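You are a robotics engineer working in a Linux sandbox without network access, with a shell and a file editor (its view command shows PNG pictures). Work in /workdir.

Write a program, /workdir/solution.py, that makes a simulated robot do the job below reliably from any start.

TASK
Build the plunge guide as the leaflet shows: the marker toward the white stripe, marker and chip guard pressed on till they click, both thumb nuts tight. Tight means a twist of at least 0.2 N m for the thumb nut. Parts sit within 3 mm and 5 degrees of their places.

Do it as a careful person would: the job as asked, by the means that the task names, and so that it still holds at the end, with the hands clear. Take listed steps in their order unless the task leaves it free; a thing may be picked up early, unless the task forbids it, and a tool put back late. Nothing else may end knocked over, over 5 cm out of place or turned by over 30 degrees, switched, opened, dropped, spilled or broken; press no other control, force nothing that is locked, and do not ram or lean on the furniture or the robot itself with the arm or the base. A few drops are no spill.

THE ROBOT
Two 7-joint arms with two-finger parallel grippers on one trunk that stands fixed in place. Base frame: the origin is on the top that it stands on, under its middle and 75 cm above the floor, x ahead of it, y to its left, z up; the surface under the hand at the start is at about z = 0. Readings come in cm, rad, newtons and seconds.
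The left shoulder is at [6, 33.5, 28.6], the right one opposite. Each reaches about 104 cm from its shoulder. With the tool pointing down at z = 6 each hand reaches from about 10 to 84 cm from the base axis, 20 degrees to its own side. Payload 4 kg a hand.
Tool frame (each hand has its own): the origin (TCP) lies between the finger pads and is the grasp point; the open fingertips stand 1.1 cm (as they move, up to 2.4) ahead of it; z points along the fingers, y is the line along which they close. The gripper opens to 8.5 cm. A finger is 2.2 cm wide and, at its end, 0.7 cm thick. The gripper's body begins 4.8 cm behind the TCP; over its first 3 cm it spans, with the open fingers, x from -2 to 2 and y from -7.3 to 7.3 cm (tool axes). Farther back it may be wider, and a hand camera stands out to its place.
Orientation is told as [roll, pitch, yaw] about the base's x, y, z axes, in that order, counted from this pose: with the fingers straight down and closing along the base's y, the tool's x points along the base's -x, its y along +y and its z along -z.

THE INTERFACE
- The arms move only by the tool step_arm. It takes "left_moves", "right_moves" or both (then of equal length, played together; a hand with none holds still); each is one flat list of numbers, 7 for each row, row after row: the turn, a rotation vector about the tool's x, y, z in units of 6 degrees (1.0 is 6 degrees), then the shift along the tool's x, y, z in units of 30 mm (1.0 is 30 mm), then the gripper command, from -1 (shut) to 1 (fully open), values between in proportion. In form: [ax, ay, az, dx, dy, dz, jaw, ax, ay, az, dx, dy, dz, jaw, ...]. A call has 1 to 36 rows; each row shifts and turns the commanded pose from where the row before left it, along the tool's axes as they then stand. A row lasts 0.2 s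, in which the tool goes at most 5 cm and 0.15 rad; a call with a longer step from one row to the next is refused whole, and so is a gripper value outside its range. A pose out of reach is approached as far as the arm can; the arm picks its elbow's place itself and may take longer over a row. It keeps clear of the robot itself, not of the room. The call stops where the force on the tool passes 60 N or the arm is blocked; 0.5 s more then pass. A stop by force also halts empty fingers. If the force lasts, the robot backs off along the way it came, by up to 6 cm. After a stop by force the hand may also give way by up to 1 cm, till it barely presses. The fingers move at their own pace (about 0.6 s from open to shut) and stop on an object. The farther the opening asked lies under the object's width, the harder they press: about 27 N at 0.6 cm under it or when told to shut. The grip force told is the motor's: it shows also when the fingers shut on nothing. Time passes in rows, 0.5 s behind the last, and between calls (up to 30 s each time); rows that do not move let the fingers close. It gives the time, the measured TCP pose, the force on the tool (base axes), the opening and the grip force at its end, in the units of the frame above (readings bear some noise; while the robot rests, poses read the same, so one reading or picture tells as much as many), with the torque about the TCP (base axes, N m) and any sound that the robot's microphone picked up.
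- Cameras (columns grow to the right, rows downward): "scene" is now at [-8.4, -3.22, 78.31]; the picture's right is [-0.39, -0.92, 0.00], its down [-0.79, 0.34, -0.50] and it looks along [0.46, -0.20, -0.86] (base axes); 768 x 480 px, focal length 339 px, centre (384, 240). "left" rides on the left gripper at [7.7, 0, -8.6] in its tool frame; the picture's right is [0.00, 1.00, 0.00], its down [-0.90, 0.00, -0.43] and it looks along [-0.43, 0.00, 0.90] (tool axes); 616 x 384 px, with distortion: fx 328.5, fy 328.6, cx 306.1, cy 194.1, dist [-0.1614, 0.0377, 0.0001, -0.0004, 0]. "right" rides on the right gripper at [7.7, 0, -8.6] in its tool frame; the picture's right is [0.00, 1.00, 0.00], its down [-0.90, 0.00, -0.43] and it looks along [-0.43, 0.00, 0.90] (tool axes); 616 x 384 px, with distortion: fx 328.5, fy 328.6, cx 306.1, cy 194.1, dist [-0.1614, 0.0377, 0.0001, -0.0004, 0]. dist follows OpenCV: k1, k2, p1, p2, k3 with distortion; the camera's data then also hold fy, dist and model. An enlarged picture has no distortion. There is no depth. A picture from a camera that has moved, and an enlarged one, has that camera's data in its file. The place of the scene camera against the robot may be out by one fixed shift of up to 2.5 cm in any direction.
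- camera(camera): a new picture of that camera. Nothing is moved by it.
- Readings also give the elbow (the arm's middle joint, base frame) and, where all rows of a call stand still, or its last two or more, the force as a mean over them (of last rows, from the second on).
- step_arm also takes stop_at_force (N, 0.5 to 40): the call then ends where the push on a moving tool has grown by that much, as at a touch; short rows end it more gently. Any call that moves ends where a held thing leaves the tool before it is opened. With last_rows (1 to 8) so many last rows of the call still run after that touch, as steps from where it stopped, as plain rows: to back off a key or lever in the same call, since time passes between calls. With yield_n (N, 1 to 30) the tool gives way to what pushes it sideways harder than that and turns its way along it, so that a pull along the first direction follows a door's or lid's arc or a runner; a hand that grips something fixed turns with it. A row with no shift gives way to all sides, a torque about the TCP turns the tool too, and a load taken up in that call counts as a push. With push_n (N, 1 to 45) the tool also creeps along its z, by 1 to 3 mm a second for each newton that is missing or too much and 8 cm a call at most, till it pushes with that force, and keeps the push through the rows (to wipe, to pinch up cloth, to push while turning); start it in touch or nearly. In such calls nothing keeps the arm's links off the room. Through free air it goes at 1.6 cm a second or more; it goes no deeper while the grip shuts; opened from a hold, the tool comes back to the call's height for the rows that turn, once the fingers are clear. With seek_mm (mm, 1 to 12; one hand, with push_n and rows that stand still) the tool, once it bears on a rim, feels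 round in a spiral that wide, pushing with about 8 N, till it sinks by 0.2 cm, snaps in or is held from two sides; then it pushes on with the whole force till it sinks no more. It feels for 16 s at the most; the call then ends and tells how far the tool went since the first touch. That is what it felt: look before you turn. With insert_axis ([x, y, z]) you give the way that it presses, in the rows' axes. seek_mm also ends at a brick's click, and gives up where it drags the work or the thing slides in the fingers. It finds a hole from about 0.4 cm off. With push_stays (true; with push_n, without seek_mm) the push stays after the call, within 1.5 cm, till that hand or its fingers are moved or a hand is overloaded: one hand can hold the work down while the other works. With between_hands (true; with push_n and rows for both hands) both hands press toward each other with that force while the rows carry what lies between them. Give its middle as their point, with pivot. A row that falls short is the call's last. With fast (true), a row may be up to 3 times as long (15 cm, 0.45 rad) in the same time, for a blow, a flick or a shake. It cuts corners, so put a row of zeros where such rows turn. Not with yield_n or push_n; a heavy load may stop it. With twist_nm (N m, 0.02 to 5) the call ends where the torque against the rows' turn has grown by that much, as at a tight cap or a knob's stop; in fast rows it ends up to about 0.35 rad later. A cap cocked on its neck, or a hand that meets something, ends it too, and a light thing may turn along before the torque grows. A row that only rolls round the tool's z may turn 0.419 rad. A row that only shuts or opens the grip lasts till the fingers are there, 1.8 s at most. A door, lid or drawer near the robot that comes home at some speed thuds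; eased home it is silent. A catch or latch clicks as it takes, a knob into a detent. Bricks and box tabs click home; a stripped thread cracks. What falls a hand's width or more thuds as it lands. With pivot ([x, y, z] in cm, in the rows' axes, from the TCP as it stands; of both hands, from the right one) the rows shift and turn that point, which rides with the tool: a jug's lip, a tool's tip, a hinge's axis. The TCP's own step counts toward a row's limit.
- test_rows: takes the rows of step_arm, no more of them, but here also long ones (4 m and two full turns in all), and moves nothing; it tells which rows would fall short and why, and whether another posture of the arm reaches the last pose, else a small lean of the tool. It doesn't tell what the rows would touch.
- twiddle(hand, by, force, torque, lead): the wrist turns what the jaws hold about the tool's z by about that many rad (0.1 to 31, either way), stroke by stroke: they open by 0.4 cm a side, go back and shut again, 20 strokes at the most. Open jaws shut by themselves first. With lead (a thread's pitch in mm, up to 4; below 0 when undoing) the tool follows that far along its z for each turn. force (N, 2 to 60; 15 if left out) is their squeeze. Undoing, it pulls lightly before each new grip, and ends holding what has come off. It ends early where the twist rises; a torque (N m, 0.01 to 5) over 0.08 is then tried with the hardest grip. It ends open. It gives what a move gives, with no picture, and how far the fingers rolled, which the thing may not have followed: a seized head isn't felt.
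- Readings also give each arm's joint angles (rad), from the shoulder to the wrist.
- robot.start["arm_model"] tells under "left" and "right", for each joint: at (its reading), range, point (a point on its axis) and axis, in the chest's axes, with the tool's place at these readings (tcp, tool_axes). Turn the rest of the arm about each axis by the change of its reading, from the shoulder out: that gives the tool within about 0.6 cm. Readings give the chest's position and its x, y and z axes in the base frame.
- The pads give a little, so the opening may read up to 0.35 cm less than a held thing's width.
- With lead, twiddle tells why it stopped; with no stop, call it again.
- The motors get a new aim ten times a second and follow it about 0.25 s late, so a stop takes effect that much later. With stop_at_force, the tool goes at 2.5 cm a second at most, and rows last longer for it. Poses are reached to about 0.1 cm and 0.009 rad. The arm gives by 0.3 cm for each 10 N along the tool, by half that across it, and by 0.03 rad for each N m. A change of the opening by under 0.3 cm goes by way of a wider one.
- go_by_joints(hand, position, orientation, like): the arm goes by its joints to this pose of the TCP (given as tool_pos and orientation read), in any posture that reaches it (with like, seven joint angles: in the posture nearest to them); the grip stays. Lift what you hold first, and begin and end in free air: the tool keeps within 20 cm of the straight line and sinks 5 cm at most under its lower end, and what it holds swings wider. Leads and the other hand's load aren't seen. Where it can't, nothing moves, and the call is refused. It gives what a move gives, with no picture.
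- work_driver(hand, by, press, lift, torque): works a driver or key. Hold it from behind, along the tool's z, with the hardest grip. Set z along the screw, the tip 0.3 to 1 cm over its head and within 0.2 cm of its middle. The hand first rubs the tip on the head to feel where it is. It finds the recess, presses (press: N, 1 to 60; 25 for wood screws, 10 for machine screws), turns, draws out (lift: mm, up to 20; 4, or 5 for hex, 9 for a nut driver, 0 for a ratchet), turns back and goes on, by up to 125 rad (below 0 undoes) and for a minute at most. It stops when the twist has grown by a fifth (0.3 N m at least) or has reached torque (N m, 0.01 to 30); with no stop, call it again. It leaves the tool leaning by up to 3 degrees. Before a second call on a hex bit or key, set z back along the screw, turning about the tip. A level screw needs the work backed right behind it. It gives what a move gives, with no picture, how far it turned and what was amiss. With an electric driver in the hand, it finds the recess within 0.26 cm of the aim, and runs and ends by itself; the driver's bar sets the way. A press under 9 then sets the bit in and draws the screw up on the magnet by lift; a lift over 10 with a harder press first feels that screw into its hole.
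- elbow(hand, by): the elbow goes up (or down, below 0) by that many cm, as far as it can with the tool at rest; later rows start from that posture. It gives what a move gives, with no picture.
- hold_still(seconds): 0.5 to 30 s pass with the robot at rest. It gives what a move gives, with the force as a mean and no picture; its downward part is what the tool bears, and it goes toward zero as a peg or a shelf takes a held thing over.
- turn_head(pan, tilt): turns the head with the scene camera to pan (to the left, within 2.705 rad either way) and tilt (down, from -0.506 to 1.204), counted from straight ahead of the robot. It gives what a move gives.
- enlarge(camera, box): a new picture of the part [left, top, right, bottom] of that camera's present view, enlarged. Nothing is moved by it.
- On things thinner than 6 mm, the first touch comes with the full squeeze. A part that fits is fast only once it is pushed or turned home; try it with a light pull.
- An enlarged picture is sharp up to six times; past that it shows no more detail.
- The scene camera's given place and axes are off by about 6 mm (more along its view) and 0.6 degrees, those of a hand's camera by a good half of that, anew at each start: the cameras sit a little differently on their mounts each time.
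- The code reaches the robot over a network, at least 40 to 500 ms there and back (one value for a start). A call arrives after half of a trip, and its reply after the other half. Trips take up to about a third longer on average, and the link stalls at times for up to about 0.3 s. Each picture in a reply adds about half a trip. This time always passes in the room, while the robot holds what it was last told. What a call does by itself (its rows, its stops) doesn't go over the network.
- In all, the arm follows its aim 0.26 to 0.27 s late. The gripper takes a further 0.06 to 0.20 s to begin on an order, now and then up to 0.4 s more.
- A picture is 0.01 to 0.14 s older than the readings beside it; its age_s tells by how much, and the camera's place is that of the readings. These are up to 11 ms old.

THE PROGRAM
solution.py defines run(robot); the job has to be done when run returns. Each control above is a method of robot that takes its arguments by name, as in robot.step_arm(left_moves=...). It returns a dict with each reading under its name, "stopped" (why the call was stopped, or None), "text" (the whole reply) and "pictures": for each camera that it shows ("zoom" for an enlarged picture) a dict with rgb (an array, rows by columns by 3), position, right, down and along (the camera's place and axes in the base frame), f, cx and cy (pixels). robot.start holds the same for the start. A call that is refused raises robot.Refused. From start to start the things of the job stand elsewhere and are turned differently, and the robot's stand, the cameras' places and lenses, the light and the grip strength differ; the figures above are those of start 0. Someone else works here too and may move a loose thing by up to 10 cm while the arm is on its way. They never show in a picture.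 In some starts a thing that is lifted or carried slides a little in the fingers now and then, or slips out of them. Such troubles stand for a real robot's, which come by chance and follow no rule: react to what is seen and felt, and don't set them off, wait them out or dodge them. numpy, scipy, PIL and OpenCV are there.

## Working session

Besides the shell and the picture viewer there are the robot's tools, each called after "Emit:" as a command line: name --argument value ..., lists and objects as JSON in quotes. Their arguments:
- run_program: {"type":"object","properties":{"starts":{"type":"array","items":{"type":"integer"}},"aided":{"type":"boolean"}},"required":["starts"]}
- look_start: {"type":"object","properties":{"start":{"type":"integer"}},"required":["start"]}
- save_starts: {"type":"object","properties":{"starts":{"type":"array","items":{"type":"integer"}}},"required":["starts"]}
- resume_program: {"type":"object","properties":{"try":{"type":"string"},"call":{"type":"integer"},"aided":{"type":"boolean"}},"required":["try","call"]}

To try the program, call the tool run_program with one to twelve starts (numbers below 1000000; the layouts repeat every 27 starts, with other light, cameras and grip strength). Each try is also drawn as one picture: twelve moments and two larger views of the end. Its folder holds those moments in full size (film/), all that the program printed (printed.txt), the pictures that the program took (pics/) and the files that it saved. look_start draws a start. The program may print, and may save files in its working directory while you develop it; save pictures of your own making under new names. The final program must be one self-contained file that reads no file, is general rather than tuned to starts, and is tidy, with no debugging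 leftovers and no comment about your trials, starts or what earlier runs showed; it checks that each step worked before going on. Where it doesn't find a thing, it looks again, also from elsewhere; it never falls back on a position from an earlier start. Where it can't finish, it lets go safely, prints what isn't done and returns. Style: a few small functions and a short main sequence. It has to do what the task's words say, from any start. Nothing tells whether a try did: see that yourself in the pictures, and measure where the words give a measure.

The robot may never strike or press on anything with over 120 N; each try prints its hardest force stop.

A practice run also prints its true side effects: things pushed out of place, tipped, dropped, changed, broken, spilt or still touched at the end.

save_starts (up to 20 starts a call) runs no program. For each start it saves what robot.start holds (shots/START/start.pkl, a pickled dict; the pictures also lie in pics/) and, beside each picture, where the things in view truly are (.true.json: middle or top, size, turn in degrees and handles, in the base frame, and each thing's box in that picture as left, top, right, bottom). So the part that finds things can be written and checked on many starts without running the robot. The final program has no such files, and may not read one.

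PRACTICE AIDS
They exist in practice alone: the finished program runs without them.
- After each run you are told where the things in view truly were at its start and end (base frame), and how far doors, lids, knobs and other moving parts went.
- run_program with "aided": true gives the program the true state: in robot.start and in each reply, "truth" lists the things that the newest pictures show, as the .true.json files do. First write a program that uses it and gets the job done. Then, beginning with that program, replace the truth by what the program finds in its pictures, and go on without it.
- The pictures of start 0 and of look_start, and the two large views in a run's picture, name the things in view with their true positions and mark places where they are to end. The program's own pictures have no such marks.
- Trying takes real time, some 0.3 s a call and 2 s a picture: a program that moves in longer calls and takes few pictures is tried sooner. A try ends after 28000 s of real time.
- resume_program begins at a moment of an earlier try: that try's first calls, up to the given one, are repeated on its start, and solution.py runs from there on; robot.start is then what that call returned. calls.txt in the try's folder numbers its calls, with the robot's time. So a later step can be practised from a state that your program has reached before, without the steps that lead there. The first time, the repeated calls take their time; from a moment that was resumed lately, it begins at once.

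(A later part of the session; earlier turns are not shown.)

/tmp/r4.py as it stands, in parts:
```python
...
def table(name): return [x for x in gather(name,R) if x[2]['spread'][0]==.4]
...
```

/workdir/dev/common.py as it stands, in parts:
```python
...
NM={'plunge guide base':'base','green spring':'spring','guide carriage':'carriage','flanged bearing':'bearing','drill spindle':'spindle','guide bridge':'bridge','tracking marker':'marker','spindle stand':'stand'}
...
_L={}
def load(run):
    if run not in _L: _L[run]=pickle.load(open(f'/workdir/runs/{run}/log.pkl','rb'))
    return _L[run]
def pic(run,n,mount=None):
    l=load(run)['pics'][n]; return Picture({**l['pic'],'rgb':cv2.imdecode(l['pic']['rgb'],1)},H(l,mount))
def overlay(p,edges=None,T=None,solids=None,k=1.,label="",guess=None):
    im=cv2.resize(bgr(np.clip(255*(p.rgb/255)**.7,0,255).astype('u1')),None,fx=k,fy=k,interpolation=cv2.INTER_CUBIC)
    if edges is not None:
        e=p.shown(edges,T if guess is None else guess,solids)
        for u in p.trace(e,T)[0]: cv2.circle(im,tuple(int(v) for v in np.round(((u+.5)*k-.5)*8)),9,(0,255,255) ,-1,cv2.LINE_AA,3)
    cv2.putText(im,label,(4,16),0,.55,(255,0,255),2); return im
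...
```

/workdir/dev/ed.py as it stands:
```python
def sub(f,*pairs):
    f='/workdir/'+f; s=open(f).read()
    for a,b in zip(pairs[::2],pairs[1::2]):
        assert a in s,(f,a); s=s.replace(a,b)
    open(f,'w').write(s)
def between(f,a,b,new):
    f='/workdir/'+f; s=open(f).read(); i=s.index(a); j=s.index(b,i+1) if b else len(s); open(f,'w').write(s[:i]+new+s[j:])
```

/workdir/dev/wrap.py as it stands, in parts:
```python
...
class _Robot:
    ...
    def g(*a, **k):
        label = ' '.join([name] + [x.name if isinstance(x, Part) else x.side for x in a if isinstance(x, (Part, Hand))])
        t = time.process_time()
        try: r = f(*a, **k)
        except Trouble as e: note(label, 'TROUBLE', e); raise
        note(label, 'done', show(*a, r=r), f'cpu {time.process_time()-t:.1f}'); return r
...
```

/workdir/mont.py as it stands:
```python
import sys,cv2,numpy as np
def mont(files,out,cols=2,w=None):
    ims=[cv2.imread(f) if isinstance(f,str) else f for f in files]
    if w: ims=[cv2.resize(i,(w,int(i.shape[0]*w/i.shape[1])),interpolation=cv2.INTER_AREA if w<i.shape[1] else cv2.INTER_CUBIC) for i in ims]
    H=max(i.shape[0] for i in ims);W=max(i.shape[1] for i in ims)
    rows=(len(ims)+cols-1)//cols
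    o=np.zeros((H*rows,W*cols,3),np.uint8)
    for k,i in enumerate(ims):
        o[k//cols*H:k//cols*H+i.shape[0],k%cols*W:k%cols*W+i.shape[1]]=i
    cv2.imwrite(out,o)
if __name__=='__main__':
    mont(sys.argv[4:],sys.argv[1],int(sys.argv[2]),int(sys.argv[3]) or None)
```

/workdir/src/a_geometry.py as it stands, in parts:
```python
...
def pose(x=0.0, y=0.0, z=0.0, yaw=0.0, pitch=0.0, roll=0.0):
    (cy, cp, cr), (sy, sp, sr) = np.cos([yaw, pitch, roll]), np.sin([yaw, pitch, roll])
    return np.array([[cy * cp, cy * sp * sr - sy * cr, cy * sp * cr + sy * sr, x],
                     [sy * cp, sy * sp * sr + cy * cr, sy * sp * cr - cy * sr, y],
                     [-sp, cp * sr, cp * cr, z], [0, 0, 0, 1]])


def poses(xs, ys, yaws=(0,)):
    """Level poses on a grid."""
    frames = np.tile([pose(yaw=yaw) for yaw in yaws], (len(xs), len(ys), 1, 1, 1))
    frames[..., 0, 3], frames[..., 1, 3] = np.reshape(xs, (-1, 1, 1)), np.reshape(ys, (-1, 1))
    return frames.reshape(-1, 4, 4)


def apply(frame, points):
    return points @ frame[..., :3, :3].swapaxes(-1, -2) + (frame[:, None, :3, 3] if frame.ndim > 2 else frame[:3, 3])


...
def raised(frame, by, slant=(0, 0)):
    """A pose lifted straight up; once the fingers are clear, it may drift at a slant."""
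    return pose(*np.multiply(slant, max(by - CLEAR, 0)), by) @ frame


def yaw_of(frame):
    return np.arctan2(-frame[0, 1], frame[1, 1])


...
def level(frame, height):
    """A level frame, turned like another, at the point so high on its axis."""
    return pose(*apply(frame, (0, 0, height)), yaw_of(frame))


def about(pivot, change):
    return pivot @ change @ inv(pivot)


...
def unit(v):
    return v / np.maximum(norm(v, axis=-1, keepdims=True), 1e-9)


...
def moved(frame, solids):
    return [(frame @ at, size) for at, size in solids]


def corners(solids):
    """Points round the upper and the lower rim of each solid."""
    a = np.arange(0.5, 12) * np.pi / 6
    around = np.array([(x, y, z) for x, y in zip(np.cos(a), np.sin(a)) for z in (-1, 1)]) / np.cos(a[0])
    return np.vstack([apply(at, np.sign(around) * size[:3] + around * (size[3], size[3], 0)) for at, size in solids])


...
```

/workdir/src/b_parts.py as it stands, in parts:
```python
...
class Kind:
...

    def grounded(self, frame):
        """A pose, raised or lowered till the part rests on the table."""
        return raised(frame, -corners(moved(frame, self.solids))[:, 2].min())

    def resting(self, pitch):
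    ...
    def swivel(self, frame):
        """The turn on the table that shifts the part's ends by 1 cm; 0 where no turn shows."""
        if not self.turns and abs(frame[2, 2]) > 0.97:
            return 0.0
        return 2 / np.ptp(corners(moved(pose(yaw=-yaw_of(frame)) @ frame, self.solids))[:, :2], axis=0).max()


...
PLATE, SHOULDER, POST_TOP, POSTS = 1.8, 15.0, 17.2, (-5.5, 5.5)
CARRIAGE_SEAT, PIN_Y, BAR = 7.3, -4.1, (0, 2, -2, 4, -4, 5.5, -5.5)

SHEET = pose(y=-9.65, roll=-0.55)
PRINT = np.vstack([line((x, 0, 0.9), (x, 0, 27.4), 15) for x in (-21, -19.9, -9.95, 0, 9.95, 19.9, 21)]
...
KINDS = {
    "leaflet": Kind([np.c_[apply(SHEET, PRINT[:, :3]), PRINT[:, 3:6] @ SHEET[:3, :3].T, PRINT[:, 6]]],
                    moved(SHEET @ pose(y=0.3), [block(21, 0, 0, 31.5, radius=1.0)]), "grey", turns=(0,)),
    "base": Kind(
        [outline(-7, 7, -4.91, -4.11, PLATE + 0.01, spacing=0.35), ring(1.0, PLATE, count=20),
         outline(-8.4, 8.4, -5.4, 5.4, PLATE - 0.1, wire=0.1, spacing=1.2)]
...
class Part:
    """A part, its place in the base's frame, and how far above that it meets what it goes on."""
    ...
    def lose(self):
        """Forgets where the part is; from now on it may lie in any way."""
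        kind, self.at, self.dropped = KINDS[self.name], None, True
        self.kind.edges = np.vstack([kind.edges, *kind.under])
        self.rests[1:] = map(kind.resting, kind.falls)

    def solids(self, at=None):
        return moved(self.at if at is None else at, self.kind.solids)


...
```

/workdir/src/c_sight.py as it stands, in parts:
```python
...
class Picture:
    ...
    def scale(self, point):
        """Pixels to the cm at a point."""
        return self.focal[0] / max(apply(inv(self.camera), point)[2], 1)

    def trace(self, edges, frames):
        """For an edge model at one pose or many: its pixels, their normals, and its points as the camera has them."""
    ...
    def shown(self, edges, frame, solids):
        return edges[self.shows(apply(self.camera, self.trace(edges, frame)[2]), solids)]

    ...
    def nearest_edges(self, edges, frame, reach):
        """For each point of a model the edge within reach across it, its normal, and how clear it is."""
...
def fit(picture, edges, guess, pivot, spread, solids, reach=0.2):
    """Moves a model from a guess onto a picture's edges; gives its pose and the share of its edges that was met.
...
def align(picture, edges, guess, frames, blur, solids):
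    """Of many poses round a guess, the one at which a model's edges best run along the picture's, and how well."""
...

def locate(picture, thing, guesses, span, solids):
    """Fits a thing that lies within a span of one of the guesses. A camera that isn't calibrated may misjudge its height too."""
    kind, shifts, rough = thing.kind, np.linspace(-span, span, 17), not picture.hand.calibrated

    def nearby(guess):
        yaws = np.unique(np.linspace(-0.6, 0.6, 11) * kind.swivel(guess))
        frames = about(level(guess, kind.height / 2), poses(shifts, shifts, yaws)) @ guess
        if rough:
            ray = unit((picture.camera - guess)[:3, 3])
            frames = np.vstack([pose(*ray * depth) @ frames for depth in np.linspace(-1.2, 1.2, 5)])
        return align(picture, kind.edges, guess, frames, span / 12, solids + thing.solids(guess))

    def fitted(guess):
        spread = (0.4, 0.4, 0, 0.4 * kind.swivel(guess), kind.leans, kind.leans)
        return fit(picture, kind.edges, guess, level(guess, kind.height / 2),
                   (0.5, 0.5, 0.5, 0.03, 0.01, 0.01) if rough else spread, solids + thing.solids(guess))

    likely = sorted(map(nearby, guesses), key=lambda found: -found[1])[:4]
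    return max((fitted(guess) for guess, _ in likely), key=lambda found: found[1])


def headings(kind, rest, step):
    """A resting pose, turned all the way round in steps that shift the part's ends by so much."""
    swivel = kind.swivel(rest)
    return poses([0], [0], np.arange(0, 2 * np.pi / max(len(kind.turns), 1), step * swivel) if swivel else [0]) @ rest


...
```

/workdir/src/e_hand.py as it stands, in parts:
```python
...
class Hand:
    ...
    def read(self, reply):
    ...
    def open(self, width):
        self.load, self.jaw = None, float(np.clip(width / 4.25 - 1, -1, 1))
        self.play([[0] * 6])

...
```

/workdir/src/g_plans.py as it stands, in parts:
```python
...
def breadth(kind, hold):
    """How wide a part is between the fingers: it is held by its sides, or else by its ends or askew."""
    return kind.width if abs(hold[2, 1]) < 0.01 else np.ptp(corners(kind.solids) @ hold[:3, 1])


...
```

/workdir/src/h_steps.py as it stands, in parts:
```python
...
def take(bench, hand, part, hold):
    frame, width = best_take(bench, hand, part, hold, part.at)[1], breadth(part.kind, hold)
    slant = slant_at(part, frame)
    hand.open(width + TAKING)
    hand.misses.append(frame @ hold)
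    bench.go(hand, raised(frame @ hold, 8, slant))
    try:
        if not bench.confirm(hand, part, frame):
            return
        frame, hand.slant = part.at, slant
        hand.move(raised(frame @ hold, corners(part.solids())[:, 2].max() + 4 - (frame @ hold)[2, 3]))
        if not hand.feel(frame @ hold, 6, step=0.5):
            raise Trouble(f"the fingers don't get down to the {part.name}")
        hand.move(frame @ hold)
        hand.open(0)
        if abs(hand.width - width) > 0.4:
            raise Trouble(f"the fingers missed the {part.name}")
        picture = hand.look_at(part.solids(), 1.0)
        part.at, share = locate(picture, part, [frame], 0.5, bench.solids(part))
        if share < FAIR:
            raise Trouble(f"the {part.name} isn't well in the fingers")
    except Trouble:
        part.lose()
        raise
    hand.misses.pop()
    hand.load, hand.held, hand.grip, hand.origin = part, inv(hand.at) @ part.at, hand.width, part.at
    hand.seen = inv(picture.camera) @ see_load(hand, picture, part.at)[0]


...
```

View /tmp/a.png

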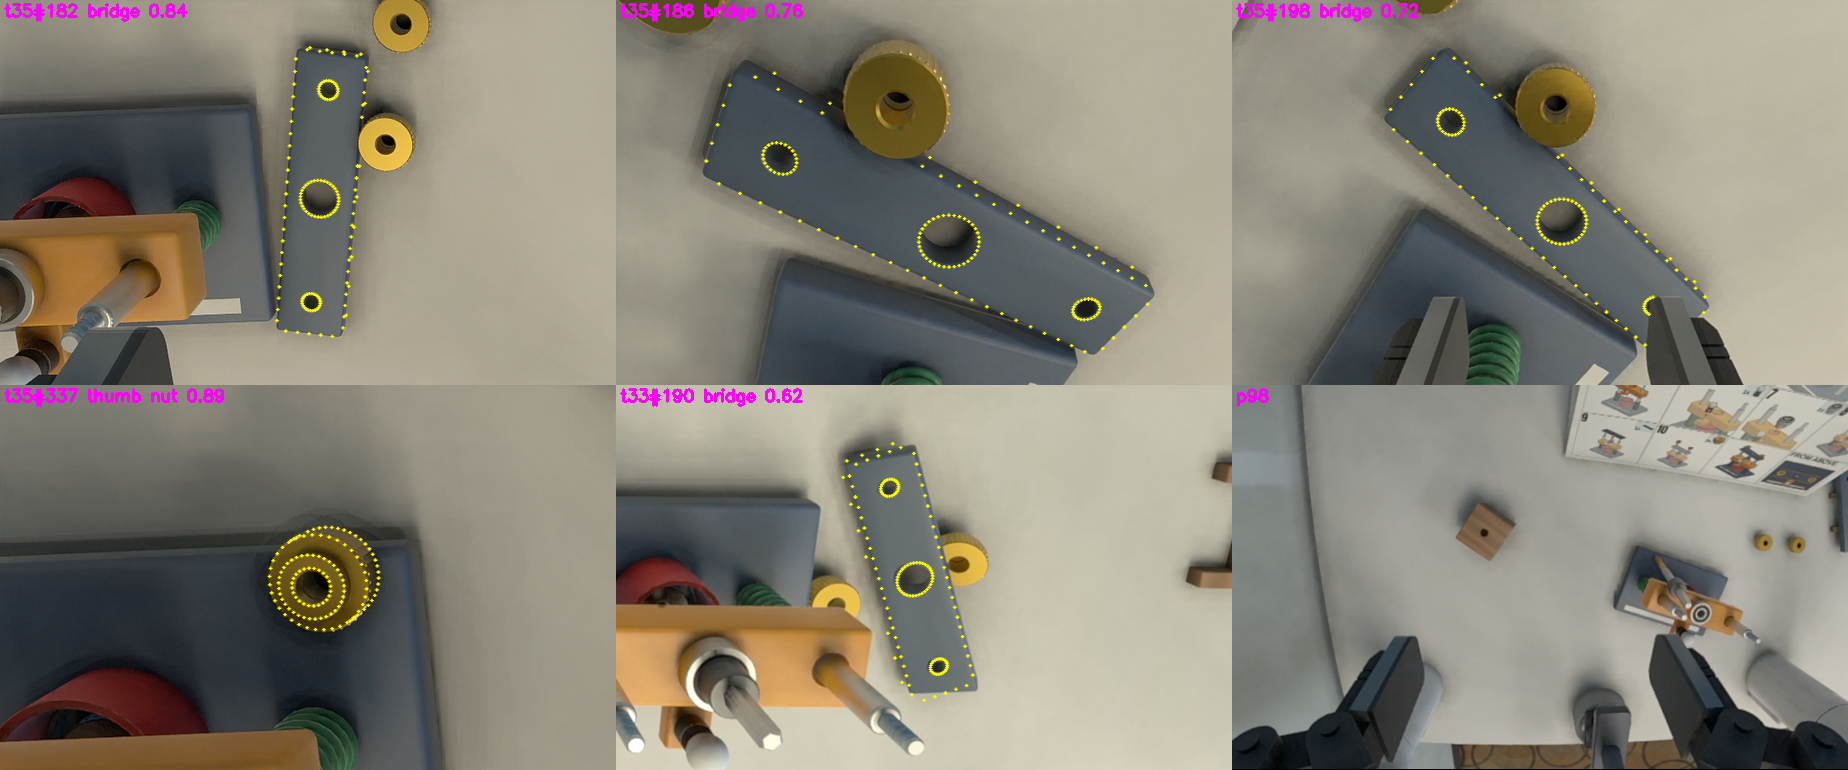

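```bash
cd /workdir; python3 - <<'P'
import sys; sys.path.insert(0,'dev')
from ed import *
sub('src/g_plans.py','''    return kind.width if abs(hold[2, 1]) < 0.01 else np.ptp(corners(kind.solids) @ hold[:3, 1])''',
'''    askew = abs(hold[2, 1]) + abs(hold[0, 1]) * (len(kind.handles) > 1)
    return kind.width if askew < 0.01 else np.ptp(corners(kind.solids) @ hold[:3, 1])''')
sub('src/h_steps.py','if abs(hand.width - width) > 0.4:','if not (width - 0.4 if width == part.kind.width else 0.7) < hand.width < width + 0.4:')
sub('src/b_parts.py','5.5, -5.5)\n\nSHEET','5.5, -5.5, 6.4, -6.4)\n\nSHEET')
between('src/c_sight.py','def locate','def headings','''def locate(picture, thing, guesses, span, solids, loose=False):
    """Fits a thing that lies within a span of one of the guesses. A loose fit leaves its height and tilt free too."""
    kind, deep = thing.kind, loose or not picture.hand.calibrated
    shifts, turns = np.linspace(-span, span, 11 if loose else 17), np.linspace(-0.6, 0.6, 3 if loose else 11)

    def nearby(guess):
        frames = about(level(guess, kind.height / 2), poses(shifts, shifts, np.unique(turns * kind.swivel(guess)))) @ guess
        if deep:
            ray = unit((picture.camera - guess)[:3, 3])
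            frames = np.vstack([pose(*ray * depth) @ frames for depth in np.linspace(-1.2, 1.2, 5)])
        return align(picture, kind.edges, guess, frames, np.ptp(shifts[:2]) * 2 / 3, solids + thing.solids(guess))

    def fitted(guess):
        lean = 0.15 if loose else 0.01 if deep else kind.leans
        spread = (0.4, 0.4, 0.5 * deep, 0.4 * kind.swivel(guess), lean, lean)
        return fit(picture, kind.edges, guess, level(guess, kind.height / 2), spread, solids + thing.solids(guess))

    likely = sorted(map(nearby, guesses), key=lambda found: -found[1])[:4]
    return max((fitted(guess) for guess, _ in likely), key=lambda found: found[1])


def locate_tipped(picture, thing, guess, solids):
    """Fits a part that leans on something, and so doesn't lie quite like the guess."""
    kind, middle = thing.kind, level(guess, thing.kind.height / 2)
    pitches, rolls = (np.linspace(-1, 1, 5) * min(0.6, 3 / size) for size in kind.extent(guess)[:2])
    guesses = [about(middle, pose(pitch=pitch, roll=roll)) @ guess for pitch, roll in product(pitches, rolls)]
    frame, share = locate(picture, thing, guesses, 1.0, solids, loose=True)
    if not kind.turns:
        frame = pose(*frame[:3, 3], np.arctan2(frame[1, 2], frame[0, 2]), np.arccos(np.clip(frame[2, 2], -1, 1)))
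    return frame, share * (kind.clearance(frame) > -0.4)


''')
sub('src/b_parts.py','''    def grounded(self, frame):
        """A pose, raised or lowered till the part rests on the table."""
        return raised(frame, -corners(moved(frame, self.solids))[:, 2].min())
''','''    def clearance(self, frame):
        return corners(moved(frame, self.solids))[:, 2].min()

    def grounded(self, frame):
        """A pose, raised or lowered till the part rests on the table."""
        return raised(frame, -self.clearance(frame))

    def extent(self, frame):
        """Length, width and height of the part as it lies."""
        return np.ptp(corners(moved(pose(yaw=-yaw_of(frame)) @ frame, self.solids)), axis=0)
''','''        if not self.turns and abs(frame[2, 2]) > 0.97:
            return 0.0
        return 2 / np.ptp(corners(moved(pose(yaw=-yaw_of(frame)) @ frame, self.solids))[:, :2], axis=0).max()''',
'''        return 2 / self.extent(frame)[:2].max() if self.turns or abs(frame[2, 2]) < 0.97 else 0.0''')
P
cat > dev/tip.py <<'P'
exec(open('/workdir/dev/common.py').read())
# tip.py RUN name first count : loose refit of the best fit of each picture
run,name,first,count=sys.argv[1],sys.argv[2],int(sys.argv[3]),int(sys.argv[4])
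D=load(run); best={}
for i,f in enumerate(D['fits']):
    n=f['pics'][0]
    if f['name']==name and D['pics'][n]['call']>first and (n not in best or f['share']>D['fits'][best[n]]['share']): best[n]=i
ims=[]
for n,i in list(best.items())[:count]:
    f=D['fits'][i]; p=pic(run,n,f['mount']); th=Part(name); th.lose(); others=f['solids'][:-len(th.kind.solids)]
    t=time.time(); T,sh=locate_tipped(p,th,f['T'],others); mid=apply(T,np.array((0,-1.6*(name=='carriage'),th.kind.height/2)))
    tr=[x for x in D['pics'][n]['truth'] or [] if NM.get(x['name'],x['name'])==name]; tr=min(tr,key=lambda x:norm(x['centre']-mid)) if tr else None
    print(i,D['pics'][n]['call'],f"{f['share']:.2f} -> {sh:.2f} tilt {np.degrees(np.arccos(min(T[2,2],1))):.0f}",tr and ((mid-tr['centre']).round(2),tr['tilt']),f'{time.time()-t:.1f}s')
    ims.append(overlay(p,th.kind.edges,T,others+th.solids(T),label=f'{i} {sh:.2f}'))
mont(ims[:9],'/tmp/a.png',3)
P
python3 dev/tip.py 022_start27 "drill bush" 60 14 > /tmp/o1 & python3 dev/tip.py 022_start33 bridge 367 10; wait; cat /tmp/o1; grep -n "DROP" runs/022_start36/log.txt runs/022_start27/log.txt
```

```text
124 375 0.26 -> 0.39 tilt 36 (array([-0.77, 12.64, 14.1 ]), 32) 3.4s
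125 376 0.20 -> 0.26 tilt 35 (array([-0.8 , 13.04, 13.19]), 32) 3.2s
126 377 0.59 -> 0.00 tilt 32 (array([-0.21, -0.02, -0.32]), 32) 3.1s
131 378 0.58 -> 0.70 tilt 33 (array([-0.2 , -0.02, -0.27]), 32) 3.1s
135 379 0.59 -> 0.00 tilt 29 (array([-0.28, -0.69, -0.85]), 32) 2.8s
138 380 0.57 -> 0.00 tilt 33 (array([-0.3 , -0.81, -0.96]), 32) 2.9s
142 381 0.23 -> 0.28 tilt 9 (array([ 3.17, 16.13,  0.77]), 32) 3.2s
147 382 0.28 -> 0.69 tilt 34 (array([-0.08, -0.08,  0.19]), 32) 3.0s
151 388 0.28 -> 0.31 tilt 12 (array([-1.76, 13.04, 13.31]), 32) 3.1s
152 389 0.25 -> 0.42 tilt 13 (array([-0.35, 15.53, 13.2 ]), 32) 3.3s
37 65 0.96 -> 0.98 tilt 1 (array([-0.1 ,  0.05,  0.08]), 0) 2.4s
39 78 0.36 -> 0.72 tilt 19 (array([ 0.51, -1.24,  0.47]), 51) 2.3s
40 79 0.38 -> 0.46 tilt 34 (array([-0.18,  0.89,  0.19]), 51) 2.7s
41 80 0.33 -> 0.53 tilt 84 (array([-1.77, -7.92, -0.77]), 51) 3.0s
45 81 0.34 -> 0.52 tilt 84 (array([-3.18, -5.54, -0.59]), 51) 2.7s
50 82 0.34 -> 0.67 tilt 96 (array([-2.84, -5.65,  1.46]), 51) 2.8s
54 83 0.59 -> 0.52 tilt 66 (array([ 0.6 ,  0.22, -0.78]), 51) 2.6s
57 84 0.33 -> 0.36 tilt 75 (array([-2.71,  0.61,  1.56]), 51) 2.1s
62 85 0.43 -> 0.00 tilt 85 (array([ 7.56, 15.24, -1.95]), 51) 2.2s
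73 98 0.41 -> 0.49 tilt 27 (array([-0.54,  0.23, -1.29]), 51) 2.3s
74 99 0.44 -> 0.90 tilt 33 (array([-0.15,  0.24, -1.36]), 51) 2.4s
77 100 0.45 -> 0.62 tilt 94 (array([-5.86,  1.29,  0.74]), 51) 2.6s
80 101 0.41 -> 0.64 tilt 94 (array([-4.05, -1.72, -0.03]), 51) 2.6s
85 102 0.44 -> 0.61 tilt 94 (array([-4.61, -0.77, -0.02]), 51) 2.6s
runs/022_start36/log.txt:99:[168 301s] DROP spring [25.6 26.9 17.4]
runs/022_start36/log.txt:197:[299 548s] DROP marker [22.7 -2.6 11.2]
runs/022_start36/log.txt:235:[355 651s] DROP bearing [18.5 19.1 15. ]
runs/022_start27/log.txt:44:[69 122s] DROP drill bush [27.1 -0.1 15.8]
```

View /tmp/a.png

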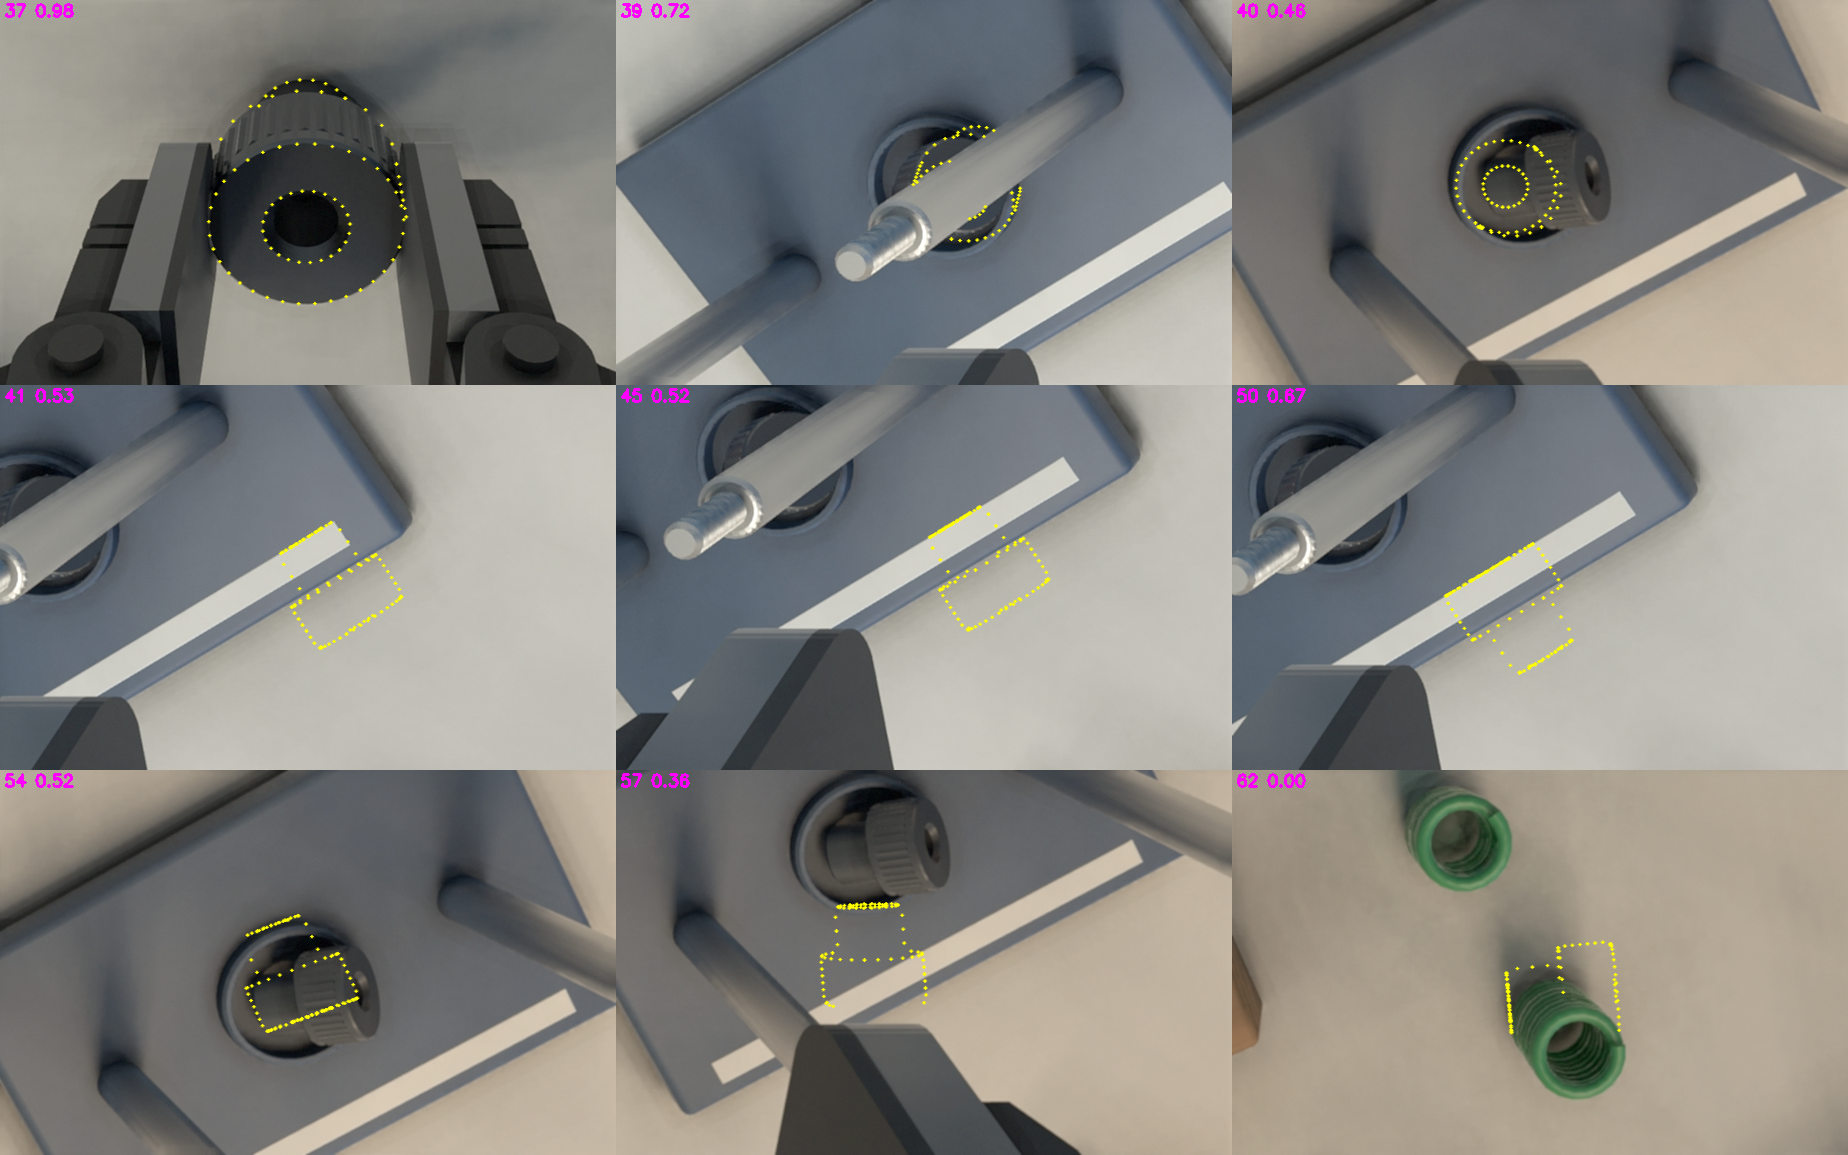

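```bash
cd /workdir; cat > dev/weak.py <<'P'
exec(open('/workdir/dev/common.py').read())
import scipy.linalg, collections
out=[]
for run in sys.argv[2:]:
    D=load(run); last=None
    for i,f in enumerate(D['fits']):
        if f['share']<0.55 or f['name']=='?': continue
        n=f['pics'][0]
        if n!=last: p=pic(run,n,f['mount']); last=n
        e=f['edges']; seen=p.shown(e,f['guess'],f['solids']); T=f['T']; sc=p.scale(apply(f['guess'],e[:,:3].mean(0))); blur=np.hypot(.018,.4/sc)
        found,N,clear=p.nearest_edges(seen,T,max(.05*sc,1.5)); met=clear*(np.abs(((p.trace(seen,T)[0]-found)*N).sum(1)/sc)<2.2*blur)
        w=scipy.linalg.eigh(N.T*met@N,N.T@N+1e-3*np.eye(2),eigvals_only=True)[0]
        name=f['name']; mid=apply(T,np.array((0,-1.6*(name=='carriage'),{"spring":2.75}.get(name,KINDS[name].height/2))))
        tr=[x for x in D['pics'][n]['truth'] or [] if NM.get(x['name'],x['name'])==name]
        if not tr: continue
        tr=min(tr,key=lambda x:norm(x['centre']-mid)); err=norm(tr['centre']-mid); dt=abs(tr['tilt']-np.degrees(np.arccos(np.clip(T[2,2],-1,1))))
        out.append((run,i,name,f['share'],w,err,dt,T[2,2]))
    _L.clear()
pickle.dump(out,open(sys.argv[1],'wb'))
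P
python3 dev/weak.py /tmp/w1.pkl 022_start27 022_start29 022_start31 022_start36 021_start21 021_start26 & python3 dev/weak.py /tmp/w2.pkl 022_start30 022_start32 022_start34 021_start11 021_start7; wait; python3 - <<'P'
import pickle,numpy as np
o=pickle.load(open('/tmp/w1.pkl','rb'))+pickle.load(open('/tmp/w2.pkl','rb'))
for name in sorted({x[2] for x in o}):
  for up in (1,0):
    a=np.array([x[3:] for x in o if x[2]==name and (x[7]>.97)==up])
    if not len(a): continue
    t=(a[:,2]<.6)&(a[:,3]<12); f=a[:,2]>1.5; g=a[:,0]-a[:,1]
    print(name,'up' if up else 'fallen','true',t.sum(),np.percentile(g[t],[50,90,100]).round(2) if t.any() else '','| false',f.sum(),np.percentile(g[f],[0,25,50,90]).round(2) if f.any() else '', 'false passing',(f&(a[:,0]>.6)).sum(),'->',(f&(np.minimum(a[:,0],a[:,1]+.2)>.6)).sum(),' true passing',(t&(a[:,0]>.6)).sum(),'->',(t&(np.minimum(a[:,0],a[:,1]+.2)>.6)).sum())
P
```

```text
base up true 456 [0.1  0.25 0.48] | false 2 [0.18 0.21 0.24 0.28] false passing 0 -> 0  true passing 453 -> 450
bearing up true 73 [0.01 0.02 0.03] | false 0  false passing 0 -> 0  true passing 73 -> 73
bearing fallen true 0  | false 33 [0.43 0.49 0.57 0.71] false passing 23 -> 0  true passing 0 -> 0
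bridge up true 63 [0.04 0.07 0.15] | false 15 [0.02 0.05 0.07 0.15] false passing 13 -> 13  true passing 63 -> 63
carriage up true 89 [0.03 0.07 0.14] | false 0  false passing 0 -> 0  true passing 89 -> 89
chip guard up true 86 [0.02 0.05 0.08] | false 0  false passing 0 -> 0  true passing 86 -> 86
drill bush up true 102 [0.01 0.04 0.09] | false 4 [0.05 0.09 0.1  0.17] false passing 3 -> 3  true passing 102 -> 102
drill bush fallen true 12 [0.06 0.21 0.29] | false 97 [0.03 0.45 0.53 0.61] false passing 49 -> 2  true passing 12 -> 12
marker up true 99 [0.02 0.04 0.16] | false 0  false passing 0 -> 0  true passing 98 -> 98
marker fallen true 35 [0.04 0.14 0.18] | false 1 [0.04 0.04 0.04 0.04] false passing 0 -> 0  true passing 32 -> 32
spindle up true 65 [0.03 0.06 0.12] | false 7 [-0.05  0.03  0.06  0.08] false passing 7 -> 7  true passing 65 -> 65
spindle fallen true 7 [0.03 0.21 0.21] | false 65 [0.08 0.44 0.47 0.54] false passing 4 -> 1  true passing 6 -> 6
spring up true 163 [0.03 0.06 0.15] | false 1 [0.1 0.1 0.1 0.1] false passing 1 -> 1  true passing 163 -> 163
spring fallen true 82 [0.08 0.21 0.31] | false 1 [0.07 0.07 0.07 0.07] false passing 0 -> 0  true passing 78 -> 76
stand up true 29 [0.05 0.13 0.22] | false 0  false passing 0 -> 0  true passing 29 -> 28
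thumb nut up true 113 [0.01 0.03 0.08] | false 0  false passing 0 -> 0  true passing 113 -> 113
thumb nut fallen true 94 [0.05 0.14 0.26] | false 0  false passing 0 -> 0  true passing 83 -> 83
```

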